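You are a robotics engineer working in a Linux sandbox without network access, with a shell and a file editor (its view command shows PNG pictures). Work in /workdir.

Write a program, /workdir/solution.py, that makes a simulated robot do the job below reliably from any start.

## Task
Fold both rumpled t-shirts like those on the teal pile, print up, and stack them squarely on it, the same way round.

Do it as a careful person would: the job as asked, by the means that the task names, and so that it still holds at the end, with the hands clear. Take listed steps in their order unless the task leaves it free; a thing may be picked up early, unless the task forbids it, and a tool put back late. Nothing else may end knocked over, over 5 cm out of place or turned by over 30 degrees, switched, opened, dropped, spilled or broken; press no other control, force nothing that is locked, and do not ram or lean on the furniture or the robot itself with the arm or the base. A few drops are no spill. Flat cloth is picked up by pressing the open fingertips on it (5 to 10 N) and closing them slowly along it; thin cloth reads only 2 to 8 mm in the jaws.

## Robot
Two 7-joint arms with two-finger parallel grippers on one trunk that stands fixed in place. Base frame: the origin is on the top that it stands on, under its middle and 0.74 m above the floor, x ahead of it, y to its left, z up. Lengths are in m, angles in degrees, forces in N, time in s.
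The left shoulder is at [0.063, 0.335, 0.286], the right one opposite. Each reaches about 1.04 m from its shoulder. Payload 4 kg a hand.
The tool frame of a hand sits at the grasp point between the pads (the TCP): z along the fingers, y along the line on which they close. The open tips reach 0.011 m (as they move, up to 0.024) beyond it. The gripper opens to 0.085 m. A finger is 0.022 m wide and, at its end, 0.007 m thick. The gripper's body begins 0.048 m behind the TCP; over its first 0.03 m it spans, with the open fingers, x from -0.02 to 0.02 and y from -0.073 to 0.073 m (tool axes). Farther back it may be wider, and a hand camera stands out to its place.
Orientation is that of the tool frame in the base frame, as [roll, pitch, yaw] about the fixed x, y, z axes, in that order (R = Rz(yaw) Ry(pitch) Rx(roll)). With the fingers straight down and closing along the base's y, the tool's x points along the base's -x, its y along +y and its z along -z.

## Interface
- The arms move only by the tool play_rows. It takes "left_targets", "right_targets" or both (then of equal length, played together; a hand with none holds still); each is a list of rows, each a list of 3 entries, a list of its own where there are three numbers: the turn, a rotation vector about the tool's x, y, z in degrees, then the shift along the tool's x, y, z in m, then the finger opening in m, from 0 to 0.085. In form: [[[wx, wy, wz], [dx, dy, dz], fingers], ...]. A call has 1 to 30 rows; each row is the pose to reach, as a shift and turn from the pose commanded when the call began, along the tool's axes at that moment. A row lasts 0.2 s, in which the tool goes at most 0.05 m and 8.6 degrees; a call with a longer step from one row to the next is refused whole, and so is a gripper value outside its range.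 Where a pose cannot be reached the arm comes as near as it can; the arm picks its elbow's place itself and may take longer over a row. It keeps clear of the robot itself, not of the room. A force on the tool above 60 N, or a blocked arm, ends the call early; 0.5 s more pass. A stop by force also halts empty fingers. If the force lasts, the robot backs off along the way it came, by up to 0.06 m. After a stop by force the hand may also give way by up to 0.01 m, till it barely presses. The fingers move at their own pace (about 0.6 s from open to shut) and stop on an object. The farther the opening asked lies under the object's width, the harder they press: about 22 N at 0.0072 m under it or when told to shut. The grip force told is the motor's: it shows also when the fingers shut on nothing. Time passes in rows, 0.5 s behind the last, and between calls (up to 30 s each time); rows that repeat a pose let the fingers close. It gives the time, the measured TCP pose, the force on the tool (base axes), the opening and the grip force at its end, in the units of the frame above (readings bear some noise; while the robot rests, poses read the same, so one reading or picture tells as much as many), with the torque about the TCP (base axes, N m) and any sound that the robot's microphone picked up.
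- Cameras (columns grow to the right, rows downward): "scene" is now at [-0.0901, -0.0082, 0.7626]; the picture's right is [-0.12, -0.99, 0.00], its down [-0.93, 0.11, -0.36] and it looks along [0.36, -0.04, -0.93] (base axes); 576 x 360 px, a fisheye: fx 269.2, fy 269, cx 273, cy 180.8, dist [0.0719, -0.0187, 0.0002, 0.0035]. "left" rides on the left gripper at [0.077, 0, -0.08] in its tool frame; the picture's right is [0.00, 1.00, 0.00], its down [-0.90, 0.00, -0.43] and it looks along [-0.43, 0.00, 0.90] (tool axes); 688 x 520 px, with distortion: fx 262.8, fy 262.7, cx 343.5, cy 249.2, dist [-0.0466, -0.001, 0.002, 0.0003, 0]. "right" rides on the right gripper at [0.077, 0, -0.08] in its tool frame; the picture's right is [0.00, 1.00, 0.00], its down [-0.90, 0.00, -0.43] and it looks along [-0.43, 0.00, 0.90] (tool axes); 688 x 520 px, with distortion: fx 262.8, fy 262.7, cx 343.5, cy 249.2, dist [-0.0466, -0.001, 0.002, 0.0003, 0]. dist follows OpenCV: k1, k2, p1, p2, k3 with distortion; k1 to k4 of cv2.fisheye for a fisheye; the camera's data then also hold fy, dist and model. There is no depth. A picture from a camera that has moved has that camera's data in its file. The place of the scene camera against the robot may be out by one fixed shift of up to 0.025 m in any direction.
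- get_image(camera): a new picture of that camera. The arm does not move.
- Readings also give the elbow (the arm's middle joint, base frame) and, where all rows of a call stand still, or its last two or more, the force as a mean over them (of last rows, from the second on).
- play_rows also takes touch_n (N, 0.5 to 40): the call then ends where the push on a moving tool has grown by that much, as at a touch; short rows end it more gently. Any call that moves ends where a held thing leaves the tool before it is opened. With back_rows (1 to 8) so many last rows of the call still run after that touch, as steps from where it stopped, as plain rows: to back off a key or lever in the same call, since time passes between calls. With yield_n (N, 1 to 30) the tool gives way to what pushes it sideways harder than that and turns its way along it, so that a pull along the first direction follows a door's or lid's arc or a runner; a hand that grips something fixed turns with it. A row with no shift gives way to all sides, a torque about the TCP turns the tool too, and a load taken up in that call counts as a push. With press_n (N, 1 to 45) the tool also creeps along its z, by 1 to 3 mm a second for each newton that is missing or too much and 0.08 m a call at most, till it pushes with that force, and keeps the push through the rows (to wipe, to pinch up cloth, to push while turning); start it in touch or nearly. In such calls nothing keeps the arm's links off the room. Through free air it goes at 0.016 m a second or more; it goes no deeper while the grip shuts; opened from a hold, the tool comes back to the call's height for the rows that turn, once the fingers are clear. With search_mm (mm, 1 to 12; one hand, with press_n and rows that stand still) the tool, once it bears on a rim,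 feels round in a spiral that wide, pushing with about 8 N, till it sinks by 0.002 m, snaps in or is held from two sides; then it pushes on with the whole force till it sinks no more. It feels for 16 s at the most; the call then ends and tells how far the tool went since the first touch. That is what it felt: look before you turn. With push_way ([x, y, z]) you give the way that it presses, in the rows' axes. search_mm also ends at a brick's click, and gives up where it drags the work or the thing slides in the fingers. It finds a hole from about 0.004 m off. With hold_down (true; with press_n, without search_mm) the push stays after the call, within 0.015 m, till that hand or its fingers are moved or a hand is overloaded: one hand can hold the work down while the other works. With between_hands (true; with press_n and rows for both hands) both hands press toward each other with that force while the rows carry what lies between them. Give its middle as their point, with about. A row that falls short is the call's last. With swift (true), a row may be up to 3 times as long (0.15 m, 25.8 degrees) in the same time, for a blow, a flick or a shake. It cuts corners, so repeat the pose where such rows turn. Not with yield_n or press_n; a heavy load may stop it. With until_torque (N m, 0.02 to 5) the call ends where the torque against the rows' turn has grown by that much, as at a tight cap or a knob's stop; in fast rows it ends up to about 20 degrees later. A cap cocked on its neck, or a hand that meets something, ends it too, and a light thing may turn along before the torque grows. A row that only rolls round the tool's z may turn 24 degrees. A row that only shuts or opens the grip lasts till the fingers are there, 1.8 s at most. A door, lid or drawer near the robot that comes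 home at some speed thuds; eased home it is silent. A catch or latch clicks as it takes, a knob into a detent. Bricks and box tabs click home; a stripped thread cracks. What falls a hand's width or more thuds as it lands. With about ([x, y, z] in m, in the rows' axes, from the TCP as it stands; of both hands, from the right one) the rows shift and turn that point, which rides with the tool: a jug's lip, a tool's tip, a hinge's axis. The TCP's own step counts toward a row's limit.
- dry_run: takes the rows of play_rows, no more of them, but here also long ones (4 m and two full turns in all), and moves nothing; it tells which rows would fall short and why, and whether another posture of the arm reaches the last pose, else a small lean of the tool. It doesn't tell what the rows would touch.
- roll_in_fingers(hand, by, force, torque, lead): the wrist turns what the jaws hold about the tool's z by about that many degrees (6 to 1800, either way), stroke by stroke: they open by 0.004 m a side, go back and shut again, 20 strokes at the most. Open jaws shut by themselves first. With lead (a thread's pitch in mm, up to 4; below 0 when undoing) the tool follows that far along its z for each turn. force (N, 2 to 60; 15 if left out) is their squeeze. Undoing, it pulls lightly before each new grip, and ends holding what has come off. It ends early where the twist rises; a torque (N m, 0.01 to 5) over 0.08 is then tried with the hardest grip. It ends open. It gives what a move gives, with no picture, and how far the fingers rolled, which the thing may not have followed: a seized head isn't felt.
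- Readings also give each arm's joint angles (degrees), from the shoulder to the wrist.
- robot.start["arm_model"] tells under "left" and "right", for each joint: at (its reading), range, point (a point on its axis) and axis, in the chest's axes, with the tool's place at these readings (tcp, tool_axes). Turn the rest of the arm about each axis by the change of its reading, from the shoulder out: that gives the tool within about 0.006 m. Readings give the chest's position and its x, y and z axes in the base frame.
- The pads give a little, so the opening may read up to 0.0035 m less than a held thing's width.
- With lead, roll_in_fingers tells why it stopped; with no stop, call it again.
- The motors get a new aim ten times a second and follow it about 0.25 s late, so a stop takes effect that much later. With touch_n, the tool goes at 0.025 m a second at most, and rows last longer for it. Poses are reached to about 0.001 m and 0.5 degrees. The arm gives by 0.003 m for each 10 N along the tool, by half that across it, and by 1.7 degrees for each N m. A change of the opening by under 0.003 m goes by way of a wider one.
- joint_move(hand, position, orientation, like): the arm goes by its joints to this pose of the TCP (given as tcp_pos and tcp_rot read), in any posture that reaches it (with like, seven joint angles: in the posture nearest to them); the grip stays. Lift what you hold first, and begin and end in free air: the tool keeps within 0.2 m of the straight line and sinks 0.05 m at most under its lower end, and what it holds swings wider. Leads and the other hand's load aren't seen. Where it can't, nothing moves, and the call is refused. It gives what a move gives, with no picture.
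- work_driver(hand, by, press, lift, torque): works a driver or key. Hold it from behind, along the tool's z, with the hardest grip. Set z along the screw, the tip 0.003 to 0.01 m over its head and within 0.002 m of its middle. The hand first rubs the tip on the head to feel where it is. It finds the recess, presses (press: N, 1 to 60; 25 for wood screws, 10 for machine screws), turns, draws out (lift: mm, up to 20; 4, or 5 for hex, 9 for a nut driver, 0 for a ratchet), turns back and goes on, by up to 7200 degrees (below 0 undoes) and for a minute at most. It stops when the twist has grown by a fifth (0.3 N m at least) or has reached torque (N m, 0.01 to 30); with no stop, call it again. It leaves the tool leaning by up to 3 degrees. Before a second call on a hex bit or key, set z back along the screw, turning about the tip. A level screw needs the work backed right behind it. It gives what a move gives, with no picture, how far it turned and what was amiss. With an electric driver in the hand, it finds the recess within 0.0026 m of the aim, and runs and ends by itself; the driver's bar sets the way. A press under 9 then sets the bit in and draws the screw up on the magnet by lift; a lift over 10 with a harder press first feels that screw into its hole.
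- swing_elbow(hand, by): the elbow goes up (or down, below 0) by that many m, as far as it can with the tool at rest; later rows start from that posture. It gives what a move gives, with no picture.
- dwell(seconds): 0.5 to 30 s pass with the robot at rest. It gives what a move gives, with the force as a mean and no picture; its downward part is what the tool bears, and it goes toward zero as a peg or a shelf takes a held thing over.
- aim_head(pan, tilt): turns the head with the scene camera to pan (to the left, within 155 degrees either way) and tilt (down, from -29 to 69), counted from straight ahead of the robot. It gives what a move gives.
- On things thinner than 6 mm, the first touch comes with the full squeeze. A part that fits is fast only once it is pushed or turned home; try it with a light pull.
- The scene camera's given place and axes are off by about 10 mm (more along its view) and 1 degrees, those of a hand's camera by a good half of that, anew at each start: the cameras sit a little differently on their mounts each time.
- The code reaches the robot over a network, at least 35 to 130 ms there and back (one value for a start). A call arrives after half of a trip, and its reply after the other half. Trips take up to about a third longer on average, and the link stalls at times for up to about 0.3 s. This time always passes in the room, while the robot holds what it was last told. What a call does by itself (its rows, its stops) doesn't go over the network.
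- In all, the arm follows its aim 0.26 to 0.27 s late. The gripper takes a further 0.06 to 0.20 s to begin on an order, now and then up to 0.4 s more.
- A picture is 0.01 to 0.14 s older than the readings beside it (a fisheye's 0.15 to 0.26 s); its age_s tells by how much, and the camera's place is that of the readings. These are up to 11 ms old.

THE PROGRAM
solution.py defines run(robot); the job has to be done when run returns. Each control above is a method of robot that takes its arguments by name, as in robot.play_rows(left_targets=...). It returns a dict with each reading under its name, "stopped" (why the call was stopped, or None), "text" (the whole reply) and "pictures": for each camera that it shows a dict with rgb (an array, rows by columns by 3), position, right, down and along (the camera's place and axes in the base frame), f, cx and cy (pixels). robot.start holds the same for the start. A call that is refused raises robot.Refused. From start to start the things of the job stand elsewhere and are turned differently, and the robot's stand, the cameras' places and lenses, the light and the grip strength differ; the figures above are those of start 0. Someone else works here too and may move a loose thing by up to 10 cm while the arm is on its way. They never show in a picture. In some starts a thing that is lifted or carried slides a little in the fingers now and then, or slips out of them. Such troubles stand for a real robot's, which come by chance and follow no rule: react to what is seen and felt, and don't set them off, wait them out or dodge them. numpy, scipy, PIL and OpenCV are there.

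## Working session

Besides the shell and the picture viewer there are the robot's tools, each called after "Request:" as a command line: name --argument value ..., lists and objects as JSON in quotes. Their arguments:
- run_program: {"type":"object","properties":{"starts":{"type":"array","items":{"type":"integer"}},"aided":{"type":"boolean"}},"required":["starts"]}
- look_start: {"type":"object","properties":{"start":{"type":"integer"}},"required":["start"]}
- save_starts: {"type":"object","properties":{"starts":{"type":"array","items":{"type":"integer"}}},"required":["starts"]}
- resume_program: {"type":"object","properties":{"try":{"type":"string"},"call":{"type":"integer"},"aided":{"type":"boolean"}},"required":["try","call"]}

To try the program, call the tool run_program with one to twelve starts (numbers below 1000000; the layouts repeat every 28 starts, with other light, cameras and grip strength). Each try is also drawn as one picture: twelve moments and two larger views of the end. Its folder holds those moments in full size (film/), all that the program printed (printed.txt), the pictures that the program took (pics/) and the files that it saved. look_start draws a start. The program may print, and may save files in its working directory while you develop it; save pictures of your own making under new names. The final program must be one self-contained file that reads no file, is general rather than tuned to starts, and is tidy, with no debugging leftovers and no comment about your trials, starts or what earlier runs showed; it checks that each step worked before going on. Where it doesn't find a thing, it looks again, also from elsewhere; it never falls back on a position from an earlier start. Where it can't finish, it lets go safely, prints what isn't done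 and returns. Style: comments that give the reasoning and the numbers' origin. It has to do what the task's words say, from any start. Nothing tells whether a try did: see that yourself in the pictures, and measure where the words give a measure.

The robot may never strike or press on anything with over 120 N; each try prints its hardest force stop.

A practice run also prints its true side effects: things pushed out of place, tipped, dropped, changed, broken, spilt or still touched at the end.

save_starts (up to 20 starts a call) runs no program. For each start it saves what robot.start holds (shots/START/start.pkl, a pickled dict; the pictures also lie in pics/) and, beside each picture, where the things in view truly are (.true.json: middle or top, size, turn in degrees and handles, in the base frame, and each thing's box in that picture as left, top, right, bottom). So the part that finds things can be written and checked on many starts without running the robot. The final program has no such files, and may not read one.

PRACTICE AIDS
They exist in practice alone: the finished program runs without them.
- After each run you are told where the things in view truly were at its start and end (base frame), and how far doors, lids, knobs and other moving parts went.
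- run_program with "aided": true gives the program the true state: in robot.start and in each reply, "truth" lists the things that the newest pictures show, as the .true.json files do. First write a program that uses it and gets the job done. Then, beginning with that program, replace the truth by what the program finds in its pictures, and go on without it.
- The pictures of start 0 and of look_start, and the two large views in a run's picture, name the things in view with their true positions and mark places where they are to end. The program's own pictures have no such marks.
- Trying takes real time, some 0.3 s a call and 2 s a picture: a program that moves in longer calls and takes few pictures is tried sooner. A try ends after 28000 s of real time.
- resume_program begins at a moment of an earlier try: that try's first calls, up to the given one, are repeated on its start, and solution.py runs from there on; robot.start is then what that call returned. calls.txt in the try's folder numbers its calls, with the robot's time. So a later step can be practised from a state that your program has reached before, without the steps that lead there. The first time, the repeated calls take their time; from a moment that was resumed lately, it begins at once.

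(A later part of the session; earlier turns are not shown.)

```bash
cd /workdir && cat src/b_see.py
```

```text
# ---------------------------------------------------------------------------- seeing

# Pictures are laid onto a map of the table with cells of 2 mm, about one pixel of a
# hand camera from where it overlooks a whole shirt.
CELL = 0.002
MAP_ORIGIN = np.array([-0.12, -0.9])
MAP = MAP_ORIGIN + CELL * np.moveaxis(np.indices((420, 710)), 0, -1)
CLOTH_HEIGHT = 0.005            # of the outline of a shirt that lies on the table
SHIRT_AREA = 0.015              # less than even a heap covers; a flat shirt covers 0.13
BEAR_AREA = 0.005               # a little under what the print's cream face covers


def sample(field, points):
    """A map's values at points of the table."""
    cells = np.moveaxis((np.asarray(points) - MAP_ORIGIN) / CELL, -1, 0)
    return ndi.map_coordinates(field, cells.reshape(2, -1), order=1, mode="nearest").reshape(cells.shape[1:])


def depth_map(mask):
    """How far each cell lies inside the mask; negative outside it."""
    def distance(cells):
        return cv2.distanceTransform(cells.astype("u1"), cv2.DIST_L2, 5)
    return CELL * np.where(mask, distance(mask) - 0.5, 0.5 - distance(~mask))


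def blobs(mask, least_area):
    """The mask's connected parts, largest first."""
    labels, _ = ndi.label(mask)
    areas = np.bincount(labels.ravel())[1:] * CELL**2
    return [labels == index + 1 for index in np.argsort(-areas) if areas[index] >= least_area]


def area(mask):
    return mask.sum() * CELL**2


def middle(mask):
    return MAP[mask].mean(0)


def camera_pose(picture, mount):
    """The camera's place and axes, with its mount's shift and turn (rad) put right."""
    axes = np.column_stack([picture["right"], picture["down"], picture["along"]])
    return picture["position"] + axes @ mount[:3], axes @ Rotation.from_rotvec(mount[3:]).as_matrix()


class View:
    """A hand camera's picture laid onto the map at one height and sorted by colour."""

    def __init__(self, picture, mount, height, far_edge=np.inf):
        self.picture, self.height = picture, height
        position, axes = camera_pose(picture, mount)
        x, y, z = np.moveaxis((np.dstack([MAP, np.full(MAP.shape[:2], height)]) - position) @ axes, -1, 0)
        x, y = x / np.maximum(z, 1e-3), y / np.maximum(z, 1e-3)
        r2 = np.minimum(x * x + y * y, 5)
        k1, k2, p1, p2, k3 = picture["dist"]
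        radial = 1 + r2 * (k1 + r2 * (k2 + r2 * k3))
        u = picture["cx"] + picture["f"] * (x * radial + 2 * p1 * x * y + p2 * (r2 + 2 * x * x))
        v = picture["cy"] + picture["fy"] * (y * radial + 2 * p2 * x * y + p1 * (r2 + 2 * y * y))
        self.seen = (r2 < 4.5) & (u > 2) & (u < picture["rgb"].shape[1] - 3) & (v > 2)
        # The fingers hide the picture's lower half, but for the strip between them.
        self.seen &= (y < 0.11) | ((np.abs(x) < 0.3) & (y < 0.65))
        self.rgb = cv2.remap(cv2.GaussianBlur(picture["rgb"], (0, 0), 0.6),
                             u.astype("f4"), v.astype("f4"), cv2.INTER_LINEAR)

        # Colours are taken against the table's brown, which cancels light and colour cast.
        red, green, blue = np.moveaxis(self.rgb.astype("f4") + 1, -1, 0)
        brown = self.seen & (red > 1.12 * green) & (green > 1.1 * blue) & (green > 35)
        if brown.sum() < 200:
            raise Setback("the table is not in the picture")
        red, green, blue = (channel / np.median(channel[brown]) for channel in (red, green, blue))
        warm, cold = red / green, blue / green
        self.table = self.seen & (abs(warm - 1) < 0.1) & (abs(cold - 1) < 0.2) & (green < 1.4)
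        # Only what is on the table counts, not the wall, the bin or the next table.
        top = ndi.binary_opening(self.table, iterations=2)
        across = MAP[top][:, 1]
        near = self.seen & (MAP[..., 0] < far_edge)
        near &= (MAP[..., 1] < across.max() + 0.03) & (MAP[..., 1] > across.min() - 0.03)
        self.teal = ndi.binary_opening(near & (warm < 0.62) & (cold > 1.1) & (cold < 2.1))
        near &= depth_map(self.teal) > -0.05
        # A blurred border of teal and brown has the hue of cream, but is no brighter than both.
        around = cv2.blur(green * self.teal, (61, 61)) / (cv2.blur(self.teal.astype("f4"), (61, 61)) + 1e-6)
        bright = green > np.maximum(1.3, 1.25 * around)
        self.cream = ndi.binary_opening(near & bright & (warm > 0.62) & (warm < 0.9) & (cold < 1.36))
        self.purple = ndi.binary_opening(near & (warm > 0.85) & (cold > 1.9) & (green > 0.4))
        self.print = self.cream | self.purple
        self.cloth = ndi.binary_fill_holes(ndi.binary_closing(self.teal | self.print, iterations=2))

    def flower_near(self, point, within):
        """The middle of the print's purple flower nearest to the point, or None."""
        flowers = [middle(blob) for blob in blobs(self.purple, 0.0002)]
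        flowers = [flower for flower in flowers if np.linalg.norm(flower - point) < within]
        return min(flowers, key=lambda flower: np.linalg.norm(flower - point), default=None)


@dataclass
class Frame:
    """A place on the table with a heading, and the size of the rectangle round it."""
    centre: np.ndarray
    heading: float
    length: float = 0.0
    width: float = 0.0

    def axes(self):
        return np.array([unit(self.heading), unit(self.heading + 90)])

    def to_table(self, local):
        return self.centre + np.asarray(local) @ self.axes()

    def to_local(self, points):
        return (points - self.centre) @ self.axes().T

    def outside(self, points):
        """How far points lie outside the rectangle."""
        return (np.abs(self.to_local(points)) - [self.length / 2, self.width / 2]).max(-1)


def segment(start, end, count=12):
    return np.linspace(start, end, count)


def fit_frame(mask, guess, outline, sized=False):
    """Move the frame until its outline lies on the mask's; also how deep each point lies."""
    depth = depth_map(mask)

    def frame(values):
        size = values[3:] if sized else (guess.length, guess.width)
        return Frame(values[:2], np.degrees(values[2]), *size)

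    def depths(values):
        return sample(depth, frame(values).to_table(outline(frame(values))))

    values = [*guess.centre, np.radians(guess.heading)] + [guess.length, guess.width] * sized
    # First roughly, then so that flaps and tucks of over 4 mm hardly count.
    for scale in (0.02, 0.004):
        values = least_squares(depths, values, loss="cauchy", f_scale=scale, diff_step=1e-3,
                               x_scale=0.01, max_nfev=60).x
    return frame(values), depths(values)


def rectangle(frame):
    """Points on a folded shirt's four sides, short of its rounded corners."""
    half = np.array([frame.length, frame.width]) / 2
    sides = [segment((side, -0.75), (side, 0.75)) for side in SIDES]
    return half * np.concatenate(sides + [side[:, ::-1] for side in sides])


def folded_shirts(view):
    """Frames, headed to the collar, of all that shows the whole print on a rectangle."""
    found = []
    for face in blobs(ndi.binary_fill_holes(view.cream), BEAR_AREA / 2):
        flower = view.flower_near(middle(face), 0.07)
        if flower is not None:      # the flower sits on the bear's head, toward the collar
            guess = Frame((flower + middle(face)) / 2, bearing(flower - middle(face)), 0.19, 0.19)
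            frame, depths = fit_frame(view.cloth, guess, rectangle, sized=True)
            if 0.14 < min(frame.length, frame.width) and max(frame.length, frame.width) < 0.25:
                found.append((np.abs(depths).mean(), frame))
    return sorted(found, key=lambda pair: pair[0])


# The shirt as it lies flat, measured in pictures of it: along it from the middle toward
# the hem, and across it from the middle line.
HALF_LENGTH, HALF_BODY = 0.195, 0.14
NECK = np.array([[-0.182, 0.0], [-0.185, 0.027], [-0.195, 0.047], [-0.15, 0.12]])


def neck_line(across):
    return np.interp(np.abs(across), NECK[:, 1], NECK[:, 0])


def shirt_outline(half_widths):
    """Hem, left side, right side and neck of a shirt whose sides are that far out."""
    left, right = half_widths
    hem = segment((HALF_LENGTH, 0.03 - right), (HALF_LENGTH, left - 0.03))
    # An unfolded side ends at the sleeve; a folded one runs on to the shoulder.
    sides = [segment((0.16, side * half), (0.0 if half > 0.12 else -0.14, side * half))
             for side, half in zip(SIDES, half_widths)]
    across = np.linspace(0.025 - right, left - 0.025, 12)
    return np.concatenate([hem, *sides, np.column_stack([neck_line(across), across])])


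def fit_shirt(mask, heading, half_widths):
    """The shirt's frame, and how deep its four edges lie in the mask, point by point."""
    guess = Frame(middle(mask), heading)
    guess.centre = guess.to_table([0, (half_widths[1] - half_widths[0]) / 2])
    frame, depths = fit_frame(mask, guess, lambda _: shirt_outline(half_widths))
    return frame, depths.reshape(4, -1)


def hull_corners(mask):
    hull = cv2.convexHull((1000 * MAP[mask]).astype("f4"))
    return cv2.approxPolyDP(hull, 12, True)[:, 0] / 1000


def inside_corner(mask, corner):
    """The point nearest to a corner that has cloth under a finger's width all round."""
    inner = MAP[depth_map(mask) >= 0.016]
    return inner[np.linalg.norm(inner - corner, axis=1).argmin()]


def end_corners(mask, way):
    """The corners of the end that points that way: the left one and the right one."""
    # Less than 45 degrees, so that a sleeve counts for less than the hem's corner.
    points = MAP[mask]
    return [inside_corner(mask, points[(points @ unit(way + 38 * side)).argmax()]) for side in SIDES]


def edge_along(mask, start, direction):
    """Where the mask ends on a line from a point in it, as a mean over a finger's width."""
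    steps = np.arange(0, 0.3, 0.001)
    lines = start + steps[:, None, None] * unit(direction) + np.outer([-0.007, 0, 0.007], unit(direction + 90))
    return start + steps[(sample(mask.astype("f4"), lines) < 0.5).argmax(0)].mean() * unit(direction)
```

```bash
cd /workdir && sed -n 1,420p src/c_job.py
```

```text
# --------------------------------------------------------------------------- the job

PINCH_GAP = 0.04                # gathers a ridge of 2 cm, deep enough to hold
PINCH_PRESS = 7.0               # the middle of the 5 to 10 N that the cloth wants
HOVER = 0.055                   # over the highest rumple
EMPTY = 0.0008                  # jaws that read less hold no cloth, or too little
HANG_HEIGHT = 0.45              # a shirt of 0.4 hangs free from here
HEM_TO_EDGE = 0.05              # leaves room between the hands and the wall
LOOK_HEIGHT = 0.42              # a hand camera takes in a whole shirt from here
PACKET_THICKNESS = 0.022        # a folded shirt, as those of the pile
EDGE_ROLL = 4.0                 # puts the outer fingertip 3 mm lower than the inner
EDGE_GAP = 0.03
SIDE_OVER = 0.0
NARROW = -0.03
SIDE_LOSS = (0.02, 0.012)
HALF_LOSS = 0.03
CARRY_END = 1
CARRY_OUT = -0.003
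CARRY_GAP = 0.04
CARRY_SHIFT = 0.01


@dataclass
class Spot:
    """Where to pinch, and the direction from the inner finger to the outer one."""
    point: np.ndarray
    outward: float
    gap: float = PINCH_GAP
    roll: float = 0.0


@dataclass
class Shirt:
    """A shirt as one picture shows it."""
    view: View
    mask: np.ndarray

    @property
    def print(self):
        return self.view.print & self.mask


def edge_spot(mask, start, outward, gap, beyond=0.0, roll=0.0):
    """A pinch with the outer finger at the cloth's edge, or that far beyond it."""
    return Spot(edge_along(mask, start, outward) + (beyond - gap / 2) * unit(outward), outward, gap, roll)


def corner_choices(left, right):
    """Ways to pinch two corners: best along the line between them, which keeps it straight."""
    outward = bearing(left - right)
    # A hand can only lean across its closing line, as a long reach needs.
    return [[{LEFT: Spot(left, outward + turn), RIGHT: Spot(right, outward + 180)} for turn in turns]
            for turns in ([0], [90, 60, 120])]


def fold_arc(poses, hands, targets, height, turn=0.0):
    """Stations that turn the held edge over to the targets.

    A half circle about the crease would keep the cloth taut and drag it; a fifth lower
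    leaves it slack.
    """
    end = altered(poses, hands, xy=targets, z=height, roll=0, yaw=poses[list(hands), YAW] + turn)
    radius = np.linalg.norm((end - poses)[:, :Z], axis=1) / 2
    stations = []
    for angle in np.linspace(0, np.pi, 9 + int(radius.max() / 0.03))[1:]:
        station = poses + (end - poses) * (1 - np.cos(angle)) / 2
        station[list(hands), Z] += np.maximum(0.8 * radius[list(hands)], 0.022) * np.sin(angle)
        stations.append(station)
    return stations


def abreast(poses, centre, height, span, heading=0.0):
    """Both hands side by side, a span apart, facing the heading."""
    return altered(poses, xy=centre + np.outer(SIDES, unit(heading + 90)) * span / 2,
                   z=height, yaw=180 + heading, roll=0)


def span_of(poses):
    return np.linalg.norm(poses[LEFT, :Z] - poses[RIGHT, :Z])


class Job:
    def __init__(self, robot):
        self.robot, self.room = robot, Room()
        self.arms = Arms(robot, self.room)
        self.mounts = np.zeros((2, 6))
        self.model = None       # the pile's size before anything was put on it
        self.holding = []
        self.stacked = 0

    # ---- looking

    def view(self, hand, height=CLOTH_HEIGHT):
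        picture = self.robot.get_image(camera=HANDS[hand])["pictures"][HANDS[hand]]
        return View(picture, self.mounts[hand], height, self.room.far_edge if self.model else np.inf)

    @staticmethod
    def look_pose(point, height=LOOK_HEIGHT):
        """A pose that has the point in the middle of the picture's free part.

        That part looks straight down at a lean of 7; the camera is 0.07 ahead of the tips.
        Nearer to the robot than 0.24 the wrist cannot bend enough, so the hand leans.
        """
        x = max(point[0] - 0.05, 0.24)
        lean = 7 - np.degrees(np.arctan2(x + 0.07 - point[0], height + 0.1))
        return np.array([x, point[1], height, 180, 5 * round(lean / 5), 0, 0.085])

    def work_centre(self):
        """The middle of the free place, left of the pile, where shirts are laid out."""
        pile = self.room.pile
        return np.array([self.room.far_edge - HEM_TO_EDGE - HALF_LENGTH,
                         pile.centre[1] + pile.width / 2 + HALF_BODY + 0.06])

    def rest_pose(self):
        """The left camera over the work place and the right one over the pile."""
        return np.array([self.look_pose(self.work_centre()), self.look_pose(self.room.pile.centre, 0.27)])

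    def survey(self):
        """Find the pile and the table's far edge, and calibrate the cameras on the pile."""
        arms, room = self.arms, self.room
        start = np.array([[0.36, y, 0.4, 180, 10, 0, 0.085] for y in (0.1, -0.35)])
        # Draw back before turning, or the cameras would swing into the wall.
        arms.play([altered(arms.pose, xy=start[:, :Z])])
        arms.square_up()
        arms.play([start])
        for shift in ([0, 0], [-0.1, 0], [0, -0.15], [0, 0.15]):
            arms.travel(altered(start, xy=start[:, :Z] + shift))
            views = [self.view(hand, 0.04) for hand in (LEFT, RIGHT)]
            found = folded_shirts(views[RIGHT]) or folded_shirts(views[LEFT])
            if found:
                break
        else:
            raise Stuck("the pile was not found")
        room.pile, room.pile_top = found[0][1], 0.04
        room.far_edge = self.far_edge(views[LEFT].picture) - 0.01      # not calibrated yet
        self.calibrate(views)
        room.far_edge = self.far_edge(views[LEFT].picture)
        self.look_at_pile()
        self.model = room.pile
        self.crease = self.model.width / 2

    def far_edge(self, picture):
        table = ndi.binary_opening(View(picture, self.mounts[LEFT], 0).table, iterations=2)
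        ahead = np.abs(MAP[0, :, 1] - picture["position"][1]) < 0.15
        return np.median(np.where(table, MAP[..., 0], 0)[:, ahead].max(0))

    def calibrate(self, views):
        """Find how the hand cameras sit on their mounts, and the pile's height.

        The pile's flower is seen from several sides and heights; the mounts are right
        when all lines of sight meet. That takes errors of about 9 mm down to 2.
        """
        arms, room = self.arms, self.room
        sightings = list(enumerate(views))
        aside = np.array([0.33, min(room.pile.centre[1] - 0.35, -0.5), 0.3, 180, 0, 0, 0.085])
        for offset, height, yaw, lean in (((0, 0.1), 0.3, 265, -10), ((-0.07, 0.08), 0.16, 180, 0),
                                          ((-0.02, 0.02), 0.3, 110, 20)):
            try:
                arms.travel(np.array([[*(room.pile.centre + offset), height, yaw, lean, 0, 0.085], aside]))
                sightings.append((LEFT, self.view(LEFT, 0.04)))
            except Setback:
                continue
        arms.travel(self.rest_pose())
        sightings.append((RIGHT, self.view(RIGHT, 0.04)))

        rays = []
        for hand, view in sightings:
            flower = view.flower_near(room.pile.centre, 0.08)
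            if flower is not None and sample(depth_map(view.seen), flower) > 0.02:
                position, axes = camera_pose(view.picture, self.mounts[hand])
                rays.append((hand, view.picture, ([*flower, view.height] - position) @ axes))
        spread = np.array([0.004] * 3 + [0.008] * 3)    # the mounts' stated play, per axis

        def misses(values):
            mounts, flower = values[:12].reshape(2, 6), values[12:]
            errors = [(mounts / spread).ravel(), [(flower[2] - 0.04) / 0.006]]
            for hand, picture, ray in rays:
                position, axes = camera_pose(picture, mounts[hand])
                sight = axes @ ray
                hit = position + sight * (flower[2] - position[2]) / sight[2]
                errors.append((hit - flower)[:2] / 0.0006)      # a third of a pixel
            return np.concatenate(errors)

        result = least_squares(misses, [0] * 12 + [*room.pile.centre, 0.04], x_scale=0.01)
        if np.abs(result.fun).max() < 5:        # else the pile moved meanwhile
            self.mounts, room.pile_top = result.x[:12].reshape(2, 6), result.x[14]

    def look_at_pile(self):
        """Find the pile anew, as it is loose; returns how ragged its outline is."""
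        room = self.room
        for shift in ([0, 0], [-0.06, -0.06], [0.03, -0.1]):
            poses = self.rest_pose()
            poses[RIGHT, :Z] += shift
            self.arms.travel(poses)
            # The outline is that of the top shirt's rounded side, half its thickness down.
            found = [pair for pair in folded_shirts(self.view(RIGHT, room.pile_top - PACKET_THICKNESS / 2))
                     if np.linalg.norm(pair[1].centre - room.pile.centre) < 0.15]
            if found:
                ragged, room.pile = found[0]
                return ragged
        raise Setback("the pile does not show a folded shirt")

    def look_at_shirt(self, places):
        """The first loose shirt seen from over one of the places, in full view."""
        for place in places:
            for _ in range(3):
                hand = LEFT if place[1] > self.room.pile.centre[1] + 0.1 else RIGHT
                poses = self.rest_pose()
                poses[hand] = self.look_pose(place)
                if hand == LEFT and place[1] < poses[RIGHT, Y] + 0.22:
                    poses[RIGHT, Y] = place[1] - 0.22
                self.arms.travel(poses)
                self.arms.square_up()
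                view = self.view(hand)
                found = blobs(view.cloth & ~self.hidden_by_pile(view), SHIRT_AREA)
                if not found:
                    break
                shirt = Shirt(view, min(found, key=lambda blob: np.linalg.norm(middle(blob) - place)))
                cut = depth_map(view.seen)[shirt.mask].min() < 2 * CELL
                centre = (MAP[shirt.mask].min(0) + MAP[shirt.mask].max(0)) / 2
                if not cut or np.linalg.norm(centre - place) < 0.02:
                    return shirt
                place = centre
            else:
                return shirt
        raise Stuck("no loose shirt was found")

    def hidden_by_pile(self, view):
        """The cells that the pile covers in a view of the table top."""
        camera = view.picture["position"]
        covered = [self.room.pile.outside(MAP + (camera[:2] - MAP) * height / camera[2]) < 0.02
                   for height in np.linspace(0, self.room.pile_top, 3)]
        return np.any(covered, 0)

    # ---- taking hold and letting go

    def take(self, shirt, choices, route):
        """Pinch the shirt at the first of the choices from which the route can be run.

        A choice maps hands to spots; route gives the stations that follow the pinch.
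        Returns the choice taken.
        """
        spots, down, way = self.choose_pinch(choices, route)
        hands = list(spots)
        self.arms.play(way)
        self.check_unmoved(shirt, hands[0])
        self.pinch(down, hands)
        for _ in range(2):
            missed = [hand for hand in hands if self.arms.width(hand) < EMPTY]
            if missed:      # try again, a little farther into the cloth
                for hand in missed:
                    down[hand, :Z] -= 0.008 * unit(spots[hand].outward)
                lifted = altered(self.arms.pose, missed, z=0.025)
                self.arms.play([lifted, altered(lifted, missed, gap=down[missed, GAP])], missed)
                self.pinch(down, missed)
        self.holding = hands
        self.check_hold()
        return spots

    def choose_pinch(self, choices, route):
        """The spots, the poses at them and the way there: the cheapest of the first group."""
        for group in choices:
            plans = [(self.plan_pinch(spots, yaws, route), spots) for spots in group
                     for yaws in itertools.product((90, 270), repeat=len(spots))]
            for plan, spots in sorted((pair for pair in plans if pair[0]), key=lambda pair: pair[0].cost):
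                down = next(poses for poses in plan.path if poses[list(spots), Z].max() < 1e-6)
                way = self.arms.way_to(altered(down, spots, z=HOVER))
                if way is not None:
                    return spots, down, way
        raise Setback("the cloth is out of reach")

    def plan_pinch(self, spots, near_yaws, route):
        """The plan for pinching with each hand turned one of the two possible ways."""
        down = self.rest_pose()
        down[:, Y], down[:, Z] = (0.36, -0.42), 0.25    # where an idle hand waits
        down[:, X] = 0.4
        for (hand, spot), near_yaw in zip(spots.items(), near_yaws):
            # The fingers close along yaw + 90; a positive roll lowers the one at yaw - 90.
            yaw = near_yaw + (spot.outward + 90 - near_yaw + 90) % 180 - 90
            roll = spot.roll * unit(spot.outward) @ unit(yaw - 90)
            down[hand] = [*spot.point, 0, yaw, 0, roll, spot.gap]
            if abs(yaw - 180 - bearing(spot.point - SHOULDERS[hand, :2])) > 150:
                return None
        stations = [altered(down, spots, z=HOVER), down, *route(down, spots)]
        plan = plan_leans(stations, self.room, keep_first=False)
        plan.cost += np.sum(((down[:, YAW] - 180) / 50) ** 2)       # far from the joint's stops
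        return plan if plan.fits else None

    def check_unmoved(self, shirt, hand):
        """Make sure from close by that nobody has moved the shirt since it was seen."""
        view = self.view(hand)
        depth = depth_map(shirt.mask)
        close = np.linalg.norm(MAP - self.arms.pose[hand, :Z], axis=-1) < 0.1
        close &= shirt.view.seen & ~self.hidden_by_pile(view)
        # Rumples seen at a slant shift the outline by up to 2 cm.
        if area(close & ((view.table & (depth > 0.015)) | (view.teal & (depth < -0.02)))) > 0.0006:
            raise Setback("the shirt has moved")

    def pinch(self, down, hands):
        """Press the open fingertips on the cloth and close them slowly along it."""
        # A leaning or rolled fingertip touches with its corner, that much earlier.
        corner = (0.011 * np.abs(np.sin(np.radians(down[hands, LEAN])))
                  + down[hands, GAP] / 2 * np.abs(np.sin(np.radians(down[hands, ROLL]))))
        self.arms.play([altered(down, hands, z=corner + 0.003)], hands, shift=0.025)
        here = self.arms.pose.copy()
        # Rows that only close the grip would each wait for the fingers, so these also
        # turn the hand by a trifle: two rows to build up the push, five to close.
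        closing = [altered(here, hands, gap=here[hands, GAP] * (1 - row / 5), yaw=here[hands, YAW] + 0.6 * row)
                   for row in range(1, 6)]
        shut = [altered(here, hands, gap=0, yaw=here[hands, YAW] + turn) for turn in (1.5, 0)]
        self.arms.play([here, here, *closing, *shut], hands, press_n=PINCH_PRESS)

    def check_hold(self):
        if any(self.arms.width(hand) < EMPTY / 4 for hand in self.holding):
            raise Setback("a hand holds no cloth")

    def carry(self, stations):
        self.arms.follow(stations)
        self.check_hold()

    def let_go(self):
        """Open the fingers a little, so that they do not drag the cloth, and lift them."""
        hands, self.holding = self.holding, []
        opened = altered(self.arms.pose, hands, gap=0.035)
        self.arms.play([opened, opened, altered(opened, hands, z=opened[hands, Z] + 0.05)], hands)

    def stretch(self, limit):
        """Move the hands apart until the edge between them is taut."""
        poses = self.arms.pose.copy()
        across = (poses[LEFT, :Z] - poses[RIGHT, :Z]) / span_of(poses)
        wide = altered(poses, xy=poses[:, :Z] + np.outer(SIDES, across) * (limit - span_of(poses)) / 2)
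        # A pinch holds about 6 N; the stop comes late enough to add 1 N to this.
        self.arms.play([wide], shift=0.005, touch_n=1.5)
        self.check_hold()
        return span_of(self.arms.pose) - 0.006

    def put_down(self):
        """After a setback, lay what the hands still hold on the work place."""
        arms = self.arms
        held = [hand for hand in self.holding if arms.width(hand) >= EMPTY / 4]
        if held and arms.pose[held, Z].max() > 0.15:
            centre, span = self.work_centre(), max(span_of(arms.pose), 0.2)
            high = abreast(arms.pose, centre + [0.1, 0], HANG_HEIGHT + 0.05, span)
            try:
                arms.follow([altered(arms.pose, z=HANG_HEIGHT + 0.05), high,
                             abreast(high, centre + [0.1, 0], 0.3, span),
                             abreast(high, centre - [0.12, 0], 0.04, span)])
            except Setback:
                pass
        elif held:
            arms.follow([altered(arms.pose, held, z=np.minimum(arms.pose[held, Z], 0.04))])
        if self.holding:
            self.let_go()

    # ---- opening a shirt

    def lift_route(self, poses, start):
        """Stations that take a pinched shirt up and hang it over the start point."""
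        centre, span = poses[:, :Z].mean(0), max(span_of(poses) - 0.02, 0.17)
        stations = [altered(poses, z=0.08)]
        if centre[1] < self.room.pile.centre[1] + 0.1:
            # From beyond the pile, pass between it and the head pole.
            lane = (self.room.pile.centre[0] - self.room.pile.length / 2) / 2 + 0.06
            across = np.outer(SIDES, [0, span / 2])
            stations += [altered(poses, xy=[lane, min(centre[1] + 0.1, -0.3)] + across, z=0.3),
                         altered(poses, xy=[lane, -0.25] + across, z=HANG_HEIGHT + 0.02),
                         abreast(poses, np.array([lane + 0.03, start[1]]), HANG_HEIGHT + 0.02, span)]
        else:
            stations.append(abreast(poses, (centre + start) / 2, 0.33, span))
        return stations + [abreast(poses, start, HANG_HEIGHT, span)]

    def collar_choices(self, shirt):
        """Pairs of corners at the collar end, in the hands that turn the print to the robot."""
        centre = middle(shirt.mask)
        parts = blobs(shirt.view.purple & shirt.mask, 0.0002) or blobs(shirt.print, 0.0001)
        if parts:
            chest = middle(parts[0])
        else:       # face down, only the outline tells where the collar is
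            fits = [fit_shirt(shirt.mask, heading, [HALF_BODY] * 2) for heading in range(0, 360, 45)]
            chest = min(fits, key=lambda fit: np.abs(fit[1]).mean())[0].to_table([-0.11, 0])
        way = bearing(chest - centre)
        # Shoulders and sleeves are within 0.21 of the chest. The wider apart and the
        # nearer to the collar end two corners are, the more surely the rest falls open.
        corners = [corner for corner in hull_corners(shirt.mask) if np.linalg.norm(corner - chest) < 0.21]
        pairs = sorted(itertools.combinations(corners, 2),
                       key=lambda pair: -np.linalg.norm(pair[0] - pair[1]) - 0.6 * np.mean(pair, 0) @ unit(way))
        to_left = unit(way + (90 if parts else -90))
        for pair in pairs[:3]:
            yield from corner_choices(*sorted((inside_corner(shirt.mask, corner) for corner in pair),
                                              key=lambda point: -point @ to_left))
        # Where the arms would have to cross, hanging it by a side makes a quarter turn first.
        for side in SIDES:
            yield from corner_choices(*sorted(end_corners(shirt.mask, way + 90 * side), key=lambda point: -point[1]))

    def open_up(self, shirt):
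        """Hang the shirt from two corners of its collar end and lay it down hem first.

        It is laid toward the robot, so that the print goes down and the hem lies open
        at the far side.
        """
        work = self.work_centre()
        start = work + [0.16, 0.01]
        self.take(shirt, self.collar_choices(shirt), lambda poses, _: self.lift_route(poses, start))
        self.carry(self.lift_route(self.arms.pose, start))
        span = self.stretch(0.36)
        # The last 0.07 of the way drag the hem, which rolls out corners tucked under it.
        self.carry([abreast(self.arms.pose, work + [ahead, 0.01], height, span)
                    for ahead, height in ((0.17, 0.38), (0.09, 0.27), (-0.16, 0.045), (-0.19, 0.015))])
        self.let_go()

    def spread(self, shirt):
        """Hang the shirt from its two far corners and lay it down collar first."""
        work = self.work_centre()
        start = work - [0.13, 0]
        self.take(shirt, corner_choices(*end_corners(shirt.mask, 0)), lambda poses, _: self.lift_route(poses, start))
        self.carry(self.lift_route(self.arms.pose, start))
        span = self.stretch(0.32)
        self.carry([abreast(self.arms.pose, work + [ahead, 0], height, span)
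```

```bash
cd /workdir && sed -n '421,$p' src/c_job.py; cat dev/mk.sh dev/foot.py dev/exp.py dev/tab.py
```

```text
                    for ahead, height in ((-0.21, 0.41), (-0.2, 0.35), (-0.07, 0.245), (0.135, 0.036), (0.184, 0.011))])
        self.let_go()

    # ---- folding

    def side_spots(self, shirt, frame, side):
        """Where sleeve and hem corner stand out beyond the crease, and where they are to go."""
        local = frame.to_local(MAP[shirt.mask]) * [1, side]
        upper = local[local[:, 0] < 0]
        sleeve = upper[upper[:, 1] > upper[:, 1].max() - 0.025, 0].mean()
        moves = []
        for along, loss in zip((np.clip(sleeve, -0.12, -0.04), HALF_LENGTH - 0.02), SIDE_LOSS):
            spot = edge_spot(shirt.mask, frame.to_table([along, 0]), frame.heading + 90 * side, EDGE_GAP, 0.002)
            # What ends at the fingertips is the cloth that was under the inner finger.
            held = side * frame.to_local(spot.point)[1] - EDGE_GAP / 2
            if held > self.crease:
                moves.append((spot, frame.to_table([along, side * (2 * self.crease + loss - held)])))
        return moves

    def fold_side(self, shirt, moves):
        """Turn the pinched edge in over the crease."""
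        orders = list(itertools.permutations((LEFT, RIGHT), len(moves)))

        def route(poses, spots):
            targets = np.array([target for _, target in moves])
            beyond = targets - SIDE_OVER * unit(moves[0][0].outward)
            stations = fold_arc(poses, spots, beyond, 0.014 + SIDE_OVER / 4)
            return stations + [altered(stations[-1], spots, xy=targets, z=0.014)]

        spots = self.take(shirt, [[dict(zip(hands, (spot for spot, _ in moves))) for hands in orders]], route)
        self.carry(route(self.arms.pose, spots))
        self.let_go()

    def fold_half(self, shirt, frame, half_width):
        """Turn the collar end over onto the hem, which brings the print on top."""
        # The hands are turned with the slope of the shoulders, the more so where the left
        # arm has to lean away from its base.
        choices = [[{hand: edge_spot(shirt.mask, frame.to_table([-0.15, side * (half_width - inset)]),
                                     frame.heading + 180 - side * turn, PINCH_GAP)
                     for hand, side, turn in zip((LEFT, RIGHT), SIDES, turns)}]
                   for inset in (0.027, 0.04) for turns in ((15, 15), (0, 0), (-15, 15), (30, 30))]

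        def route(poses, spots):
            local = frame.to_local(np.array([spot.point for spot in spots.values()]))
            local[:, 0] = -local[:, 0].mean() - HALF_LOSS
            turns = [wrap(frame.heading + 180 - spot.outward) for spot in spots.values()]
            return fold_arc(poses, spots, frame.to_table(local), 0.018, turns)

        spots = self.take(shirt, choices, route)
        self.carry(route(self.arms.pose, spots))
        self.let_go()

    def stack(self, shirt, packet):
        """Hang the folded shirt from one end and lay it on the pile, the other end first."""
        room, pile, end = self.room, self.room.pile, CARRY_END
        spots = {hand: edge_spot(shirt.mask, packet.to_table([0, side * (packet.width / 2 - 0.022)]),
                                 packet.heading + 90 - 90 * end, CARRY_GAP, CARRY_OUT, EDGE_ROLL)
                 for hand, side in enumerate(SIDES)}
        held = packet.to_local(np.array([spot.point for spot in spots.values()]))
        hang = end * held[:, 0].mean() + packet.length / 2 - CARRY_SHIFT
        top = room.pile_top

        def route(poses, _):
            def station(frame, back, height):
                return altered(poses, xy=frame.to_table(held - [end * back, 0]), z=height, roll=0,
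                               yaw=poses[:, YAW] + wrap(frame.heading - packet.heading))

            clear = top + hang + 0.04
            stations = [station(packet, 0.03, 0.08), station(packet, 0.6 * hang, 0.85 * hang),
                        station(packet, hang, clear), station(pile, hang + CARRY_SHIFT, clear)]
            return stations + [station(pile, hang * (1 - part) + CARRY_SHIFT, top + 0.012 + (hang - 0.015) * (1 - part**1.5))
                               for part in np.linspace(0, 1, 9)]

        self.take(shirt, [[spots]], route)
        self.carry(route(self.arms.pose, spots))
        self.let_go()
        room.pile_top += PACKET_THICKNESS

    # ---- one shirt from rumpled to stacked

    def next_step(self, shirt, stage):
        """Do what the shirt's look calls for; returns the stage that should then be reached."""
        if stage == "open":
            self.spread(shirt)
            return "flat"
        if stage == "folded":
            guess = Frame(middle(shirt.mask), 0, self.model.length, self.model.width)
            packet, _ = fit_frame(shirt.mask, guess, rectangle, sized=True)
            if packet.length < 0.25:
                self.look_at_pile()
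                self.stack(shirt, packet)
                return "stacked"
        if stage != "rumpled" and area(shirt.print) < 0.0003:
            widths = [HALF_BODY] if stage == "flat" else [HALF_BODY, self.crease]
            frame, depths = min((fit_shirt(shirt.mask, 0, halves) for halves in itertools.product(widths, repeat=2)),
                                key=lambda fit: np.abs(fit[1]).mean())
            if depths.mean(1).min() > NARROW and np.abs(depths[[0, 3]]).mean(1).max() < 0.012:
                for side in (-1, 1):
                    moves = self.side_spots(shirt, frame, side)
                    if moves:
                        self.fold_side(shirt, moves)
                        return "sides"
                frame.centre = frame.to_table([0, (depths[1].mean() - depths[2].mean()) / 2])
                self.fold_half(shirt, frame, self.crease + depths[1:3].mean())
                return "folded"
        self.open_up(shirt)
        return "open"

    def do_shirt(self, stage="rumpled"):
        work = self.work_centre()
        elsewhere = [np.array(place) for place in ((0.18, -0.55), (0.18, 0.15), (0.45, -0.6), (0.2, -0.2))]
        places = [work, *elsewhere]
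        setbacks = 0
        for _ in range(24):
            try:
                shirt = self.look_at_shirt(places)
                stage, setbacks = self.next_step(shirt, stage), 0
                if stage == "stacked":
                    self.stacked += 1
                    return
            except Setback as setback:
                print(f"Setback: {setback}.")
                setbacks += 1
                if setbacks > 1 or (self.holding and stage == "open"):
                    stage = "rumpled"
                self.put_down()
        raise Stuck("a shirt would not lie right")


def run(robot):
    job = Job(robot)
    try:
        job.survey()
        for _ in range(2):
            job.do_shirt()
        job.look_at_pile()
    except (Stuck, Setback, robot.Refused) as reason:
        print(f"Not done: {2 - job.stacked} of 2 shirts are not on the pile, because {reason}.")
        job.put_down()
cat src/a_arms.py src/b_see.py src/c_job.py > src/main.py
cat src/main.py dev/foot.py dev/tab.py dev/exp.py > solution.py


# ===================== development only =====================
import time, pickle, traceback
_T0=time.time()
def _log(*a):
    with open('log.txt','a') as f: print(*a,file=f)

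class _Spy:
    def __init__(s,r): s.r=r; s.start=r.start; s.Refused=r.Refused; s.n=0; s.t=0
    def __getattr__(s,name):
        f=getattr(s.r,name)
        def g(**k):
            s.n+=1; r=f(**k); s.t=r.get('t',s.t)
            if name=='get_image': return r
            if name=='dry_run': _log(f' #{s.n} dry',r['text'][:200].replace('\n',' | ')); return r
            o=f" #{s.n} t={r['t']} real={time.time()-_T0:.0f} "+' '.join(f'{a}={v}' for a,v in k.items() if 'targets' not in a)
            for h in HANDS:
                if h+'_targets' in k or name!='play_rows':
                    o+=f" |{h[0]}{len(k.get(h+'_targets',[]))} {np.round(r[h+'_tcp_pos'],3).tolist()} F{r[h+'_wrist_force']} w={r[h+'_gripper_width']*1000:.1f} g={r[h+'_finger_force']:.0f} j{np.round(r[h+'_joint angles']).astype(int).tolist()}".replace(', ',' ')
            for l in r['text'].split('\n'):
                if not any(l.startswith(k) for k in ('t:','left_','right_','chest','head','left joints','right joints')): o+='\n     !! '+l[:220]
            _log(o); return r
        return g
_S={'n':0,'img':None,'name':None}
def _pt(p): return (int(round((MAP[0,-1,1]-p[1])/CELL)),int(round((MAP[-1,0,0]-p[0])/CELL)))
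def _save(view,name):
    _S['n']+=1; _S['img']=np.ascontiguousarray(view.rgb[::-1,::-1,::-1]); _S['name']=f"v{_S['n']:02d}_{name}.png"; cv2.imwrite(_S['name'],_S['img'])
def _scene(job,name):
    _S['n']+=1; cv2.imwrite(f"s{_S['n']:02d}_{name}.jpg",job.robot.get_image(camera='scene')['pictures']['scene']['rgb'][:,:,::-1])
class _Done(Exception): pass
_Job=Job
class Job(_Job):
    steps=0; stage=''
    def view(s,*a,**k): s.lastview=_Job.view(s,*a,**k); return s.lastview
    def survey(s):
        if DEV.get('state'):
            st=DEV['state']; s.mounts=np.array(st[0]); s.room.far_edge,s.room.pile_top=st[1:3]; s.room.pile=Frame(np.array(st[3][:2]),*st[3][2:]); s.model=Frame(np.array(st[4][:2]),*st[4][2:]); s.stacked=st[5]; s.crease=s.model.width/2; return
        _Job.survey(s); _log('SURVEY',s.room,np.round(s.mounts,4).tolist())
    def state(s):
        f=lambda p:[round(float(v),4) for v in (*p.centre,p.heading,p.length,p.width)]
        return [np.round(s.mounts,5).tolist(),round(float(s.room.far_edge),4),round(float(s.room.pile_top),4),f(s.room.pile),f(s.model),s.stacked]
    def look_at_pile(s,*a,**k):
        keep=_S['img'],_S['name']
        try: r=_Job.look_at_pile(s,*a,**k); _log('PILE',s.room.pile,r); return r
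        finally: _save(s.lastview,'pile'); _S['img'],_S['name']=keep
    def next_step(s,shirt,stage):
        s.stage=stage; _save(shirt.view,stage.replace(' ','')); _log(f"STEP {stage} {_S['name']} call={s.robot.n} t={s.robot.t} area={area(shirt.mask):.3f} print={area(shirt.print):.4f} STATE={s.state()}")
        s.steps+=1
        if s.steps>DEV.get('steps',99) or DEV.get('stop')==(s.stacked,stage): raise _Done()
        return _Job.next_step(s,shirt,stage)
    def pinch(s,down,hands):
        for h in hands:
            d=unit(down[h,YAW]+90)*down[h,GAP]/2; e=unit(down[h,YAW])*0.011
            for k in (1,-1): cv2.line(_S['img'],_pt(down[h,:2]+k*d+e),_pt(down[h,:2]+k*d-e),(0,0,255) if h else (0,255,255),1)
        cv2.imwrite(_S['name'],_S['img']); _Job.pinch(s,down,hands)
        _log('PINCH',s.stage,np.round(down[hands][:,[0,1,3,4,5]],3).tolist(),'w',[round(1000*s.arms.width(h),1) for h in hands])
    def stretch(s,*a):
        r=_Job.stretch(s,*a); _log('SPAN',round(r,3))
        return r
    def let_go(s,*a,**k):
        if DEV.get('scene') and s.stage in ('folded',): _scene(s,'letgo')
        return _Job.let_go(s,*a,**k)
    def do_shirt(s,*a,**k):
        st=DEV.pop('stage',None)
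        if s.stacked>=DEV.get('shirts',2): return
        return _Job.do_shirt(s,st) if st else _Job.do_shirt(s,*a,**k)
_fit=fit_frame
def fit_frame(mask,guess,outline,sized=False):
    f,d=_fit(mask,guess,outline,sized); _log('FIT',np.round([*f.centre,f.heading,f.length,f.width],3).tolist(),'mean',np.round(1000*d.reshape(4,-1).mean(1)).astype(int).tolist(),'abs',np.round(1000*abs(d).reshape(4,-1).mean(1)).astype(int).tolist()); return f,d
_run=run
def run(robot):
    global print
    import builtins
    real=builtins.print
    def print(*a,**k):
        if 'file' in k: return real(*a,**k)
        _log('PRINT',*a); real(*a)
    setup(robot)
    try: _run(_Spy(robot))
    except _Done: pass
    except Exception: _log(traceback.format_exc()); raise
DEV={'steps':8,'shirts':1,'scene':True}
VAR={0:(0,1,-.003,.04),1:(.025,-1,-.003,.04),8:(0,-1,.004,.04),17:(.025,1,.006,.05),24:(0,-1,-.003,.04),5:(.025,1,-.003,.04),9:(0,1,.006,.05),12:(.025,-1,-.003,.03)}
def setup(robot):
    i=which(robot); g=globals()
    g['SIDE_OVER'],g['CARRY_END'],g['CARRY_OUT'],g['CARRY_GAP']=VAR[i]
    _log('start',i,VAR[i])
TAB={0: ([0.5435, -0.0008, 0.3209, 0.5506, -0.4736, 0.2619], [(0.0, 0.218, 0.154), (0.0, 0.155, -0.59)]), 1: ([0.3754, 0.0214, 0.2733, 0.5479, -0.4991, 0.2627], [(-4.3, 0.234, 0.151), (1.4, 0.213, -0.562)]), 2: ([0.5421, 0.0373, 0.3207, 0.4895, -0.5345, 0.3283], [(18.6, 0.246, 0.122), (7.3, 0.145, -0.534)]), 3: ([0.5425, 0.0319, 0.3125, 0.4742, -0.5234, 0.3434], [(6.1, 0.197, 0.192), (21.5, 0.186, -0.525)]), 4: ([0.5431, 0.0188, 0.3211, 0.4403, -0.4458, 0.3153], [(8.4, 0.214, 0.194), (23.9, 0.212, -0.519)]), 5: ([0.4473, 0.1069, 0.2817, 0.5037, -0.2788, 0.2775], [(14.3, 0.172, 0.197), (20.9, 0.147, -0.52)]), 6: ([0.5421, -0.0381, 0.2854, 0.4091, -0.358, 0.2749], [(19.4, 0.245, 0.189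), (18.4, 0.243, -0.555)]), 7: ([0.3687, 0.0751, 0.3388, 0.5608, -0.4026, 0.244], [(10.0, 0.232, 0.163), (1.2, 0.197, -0.535)]), 8: ([0.5416, 0.0427, 0.2932, 0.5286, -0.4767, 0.2764], [(-1.0, 0.248, 0.141), (24.5, 0.207, -0.59)]), 9: ([0.3739, -0.0436, 0.2813, 0.4009, -0.4822, 0.3236], [(14.7, 0.143, 0.201), (-6.1, 0.124, -0.584)]), 10: ([0.5417, -0.0431, 0.3471, 0.4112, -0.4021, 0.3119], [(24.1, 0.181, 0.19), (23.0, 0.216, -0.547)]), 11: ([0.5431, -0.014, 0.2902, 0.4715, -0.4436, 0.2779], [(6.4, 0.244, 0.131), (25.4, 0.188, -0.581)]), 12: ([0.5425, 0.0302, 0.3012, 0.4231, -0.4628, 0.3342], [(7.3, 0.26, 0.193), (26.3, 0.241, -0.545)]), 13: ([0.5427, 0.0226, 0.2893, 0.4682, -0.5291, 0.2441], [(9.3, 0.227, 0.201), (18.1, 0.201, -0.51)]), 14: ([0.3752, 0.0288, 0.2778, 0.5092, -0.5112, 0.2522], [(12.4, 0.229, 0.203), (19.0, 0.158, -0.559)]), 15: ([0.5426, -0.0356, 0.2996, 0.5189, -0.4553, 0.2703], [(38.5, 0.208, 0.198), (17.1, 0.198, -0.513)]), 16: ([0.5404, 0.0568, 0.3139, 0.4533, -0.5162, 0.2679], [(-4.8, 0.202, 0.123), (8.5, 0.148, -0.538)]), 17: ([0.543, 0.0213, 0.3368, 0.5326, -0.472, 0.2696], [(38.7, 0.244, 0.206), (-3.4, 0.249, -0.577)]), 18: ([0.5428, -0.0149, 0.3305, 0.4094, -0.4751, 0.2761], [(19.3, 0.247, 0.168), (1.1, 0.163, -0.587)]), 19: ([0.4578, 0.0436, 0.2649, 0.4068, -0.477, 0.3337], [(35.3, 0.193, 0.213), (12.8, 0.156, -0.511)]), 20: ([0.3759, -0.0152, 0.2584, 0.4188, -0.4524, 0.3292], [(18.4, 0.242, 0.206), (4.1, 0.217, -0.566)]), 21: ([0.4579, 0.0407, 0.2616, 0.4185, -0.3471, 0.2966], [(16.0, 0.243, 0.21), (23.5, 0.161, -0.544)]), 22: ([0.3762, -0.0064, 0.2519, 0.448, -0.5108, 0.316], [(23.3, 0.228, 0.166), (-1.2, 0.241, -0.592)]), 23: ([0.3764, 0.0061, 0.2761, 0.4299, -0.4163, 0.2861], [(15.6, 0.213, 0.174), (-7.9, 0.219, -0.564)]), 24: ([0.5408, 0.0532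, 0.3114, 0.4202, -0.4654, 0.2753], [(28.8, 0.187, 0.213), (10.4, 0.184, -0.611)]), 25: ([0.376, 0.013, 0.2642, 0.3997, -0.3681, 0.3267], [(11.0, 0.252, 0.209), (25.9, 0.179, -0.592)]), 26: ([0.4404, 0.1322, 0.2787, 0.5016, -0.3076, 0.2481], [(31.0, 0.228, 0.173), (6.0, 0.146, -0.528)]), 27: ([0.3761, 0.0104, 0.2487, 0.3912, -0.4524, 0.3262], [(18.7, 0.204, 0.193), (10.2, 0.224, -0.562)])}
def which(robot):
    v=np.array(robot.start['left_tcp_pos']+robot.start['right_tcp_pos'])
    return min(TAB,key=lambda i:np.abs(v-TAB[i][0]).max())
def tf(i,k,p):
    th,x,y=TAB[i][1][k]; _,x0,y0=TAB[0][1][k]; t=np.radians(th)
    R=np.array([[np.cos(t),-np.sin(t)],[np.sin(t),np.cos(t)]])
    return R@(np.array(p)-[x0,y0])+[x,y]
```

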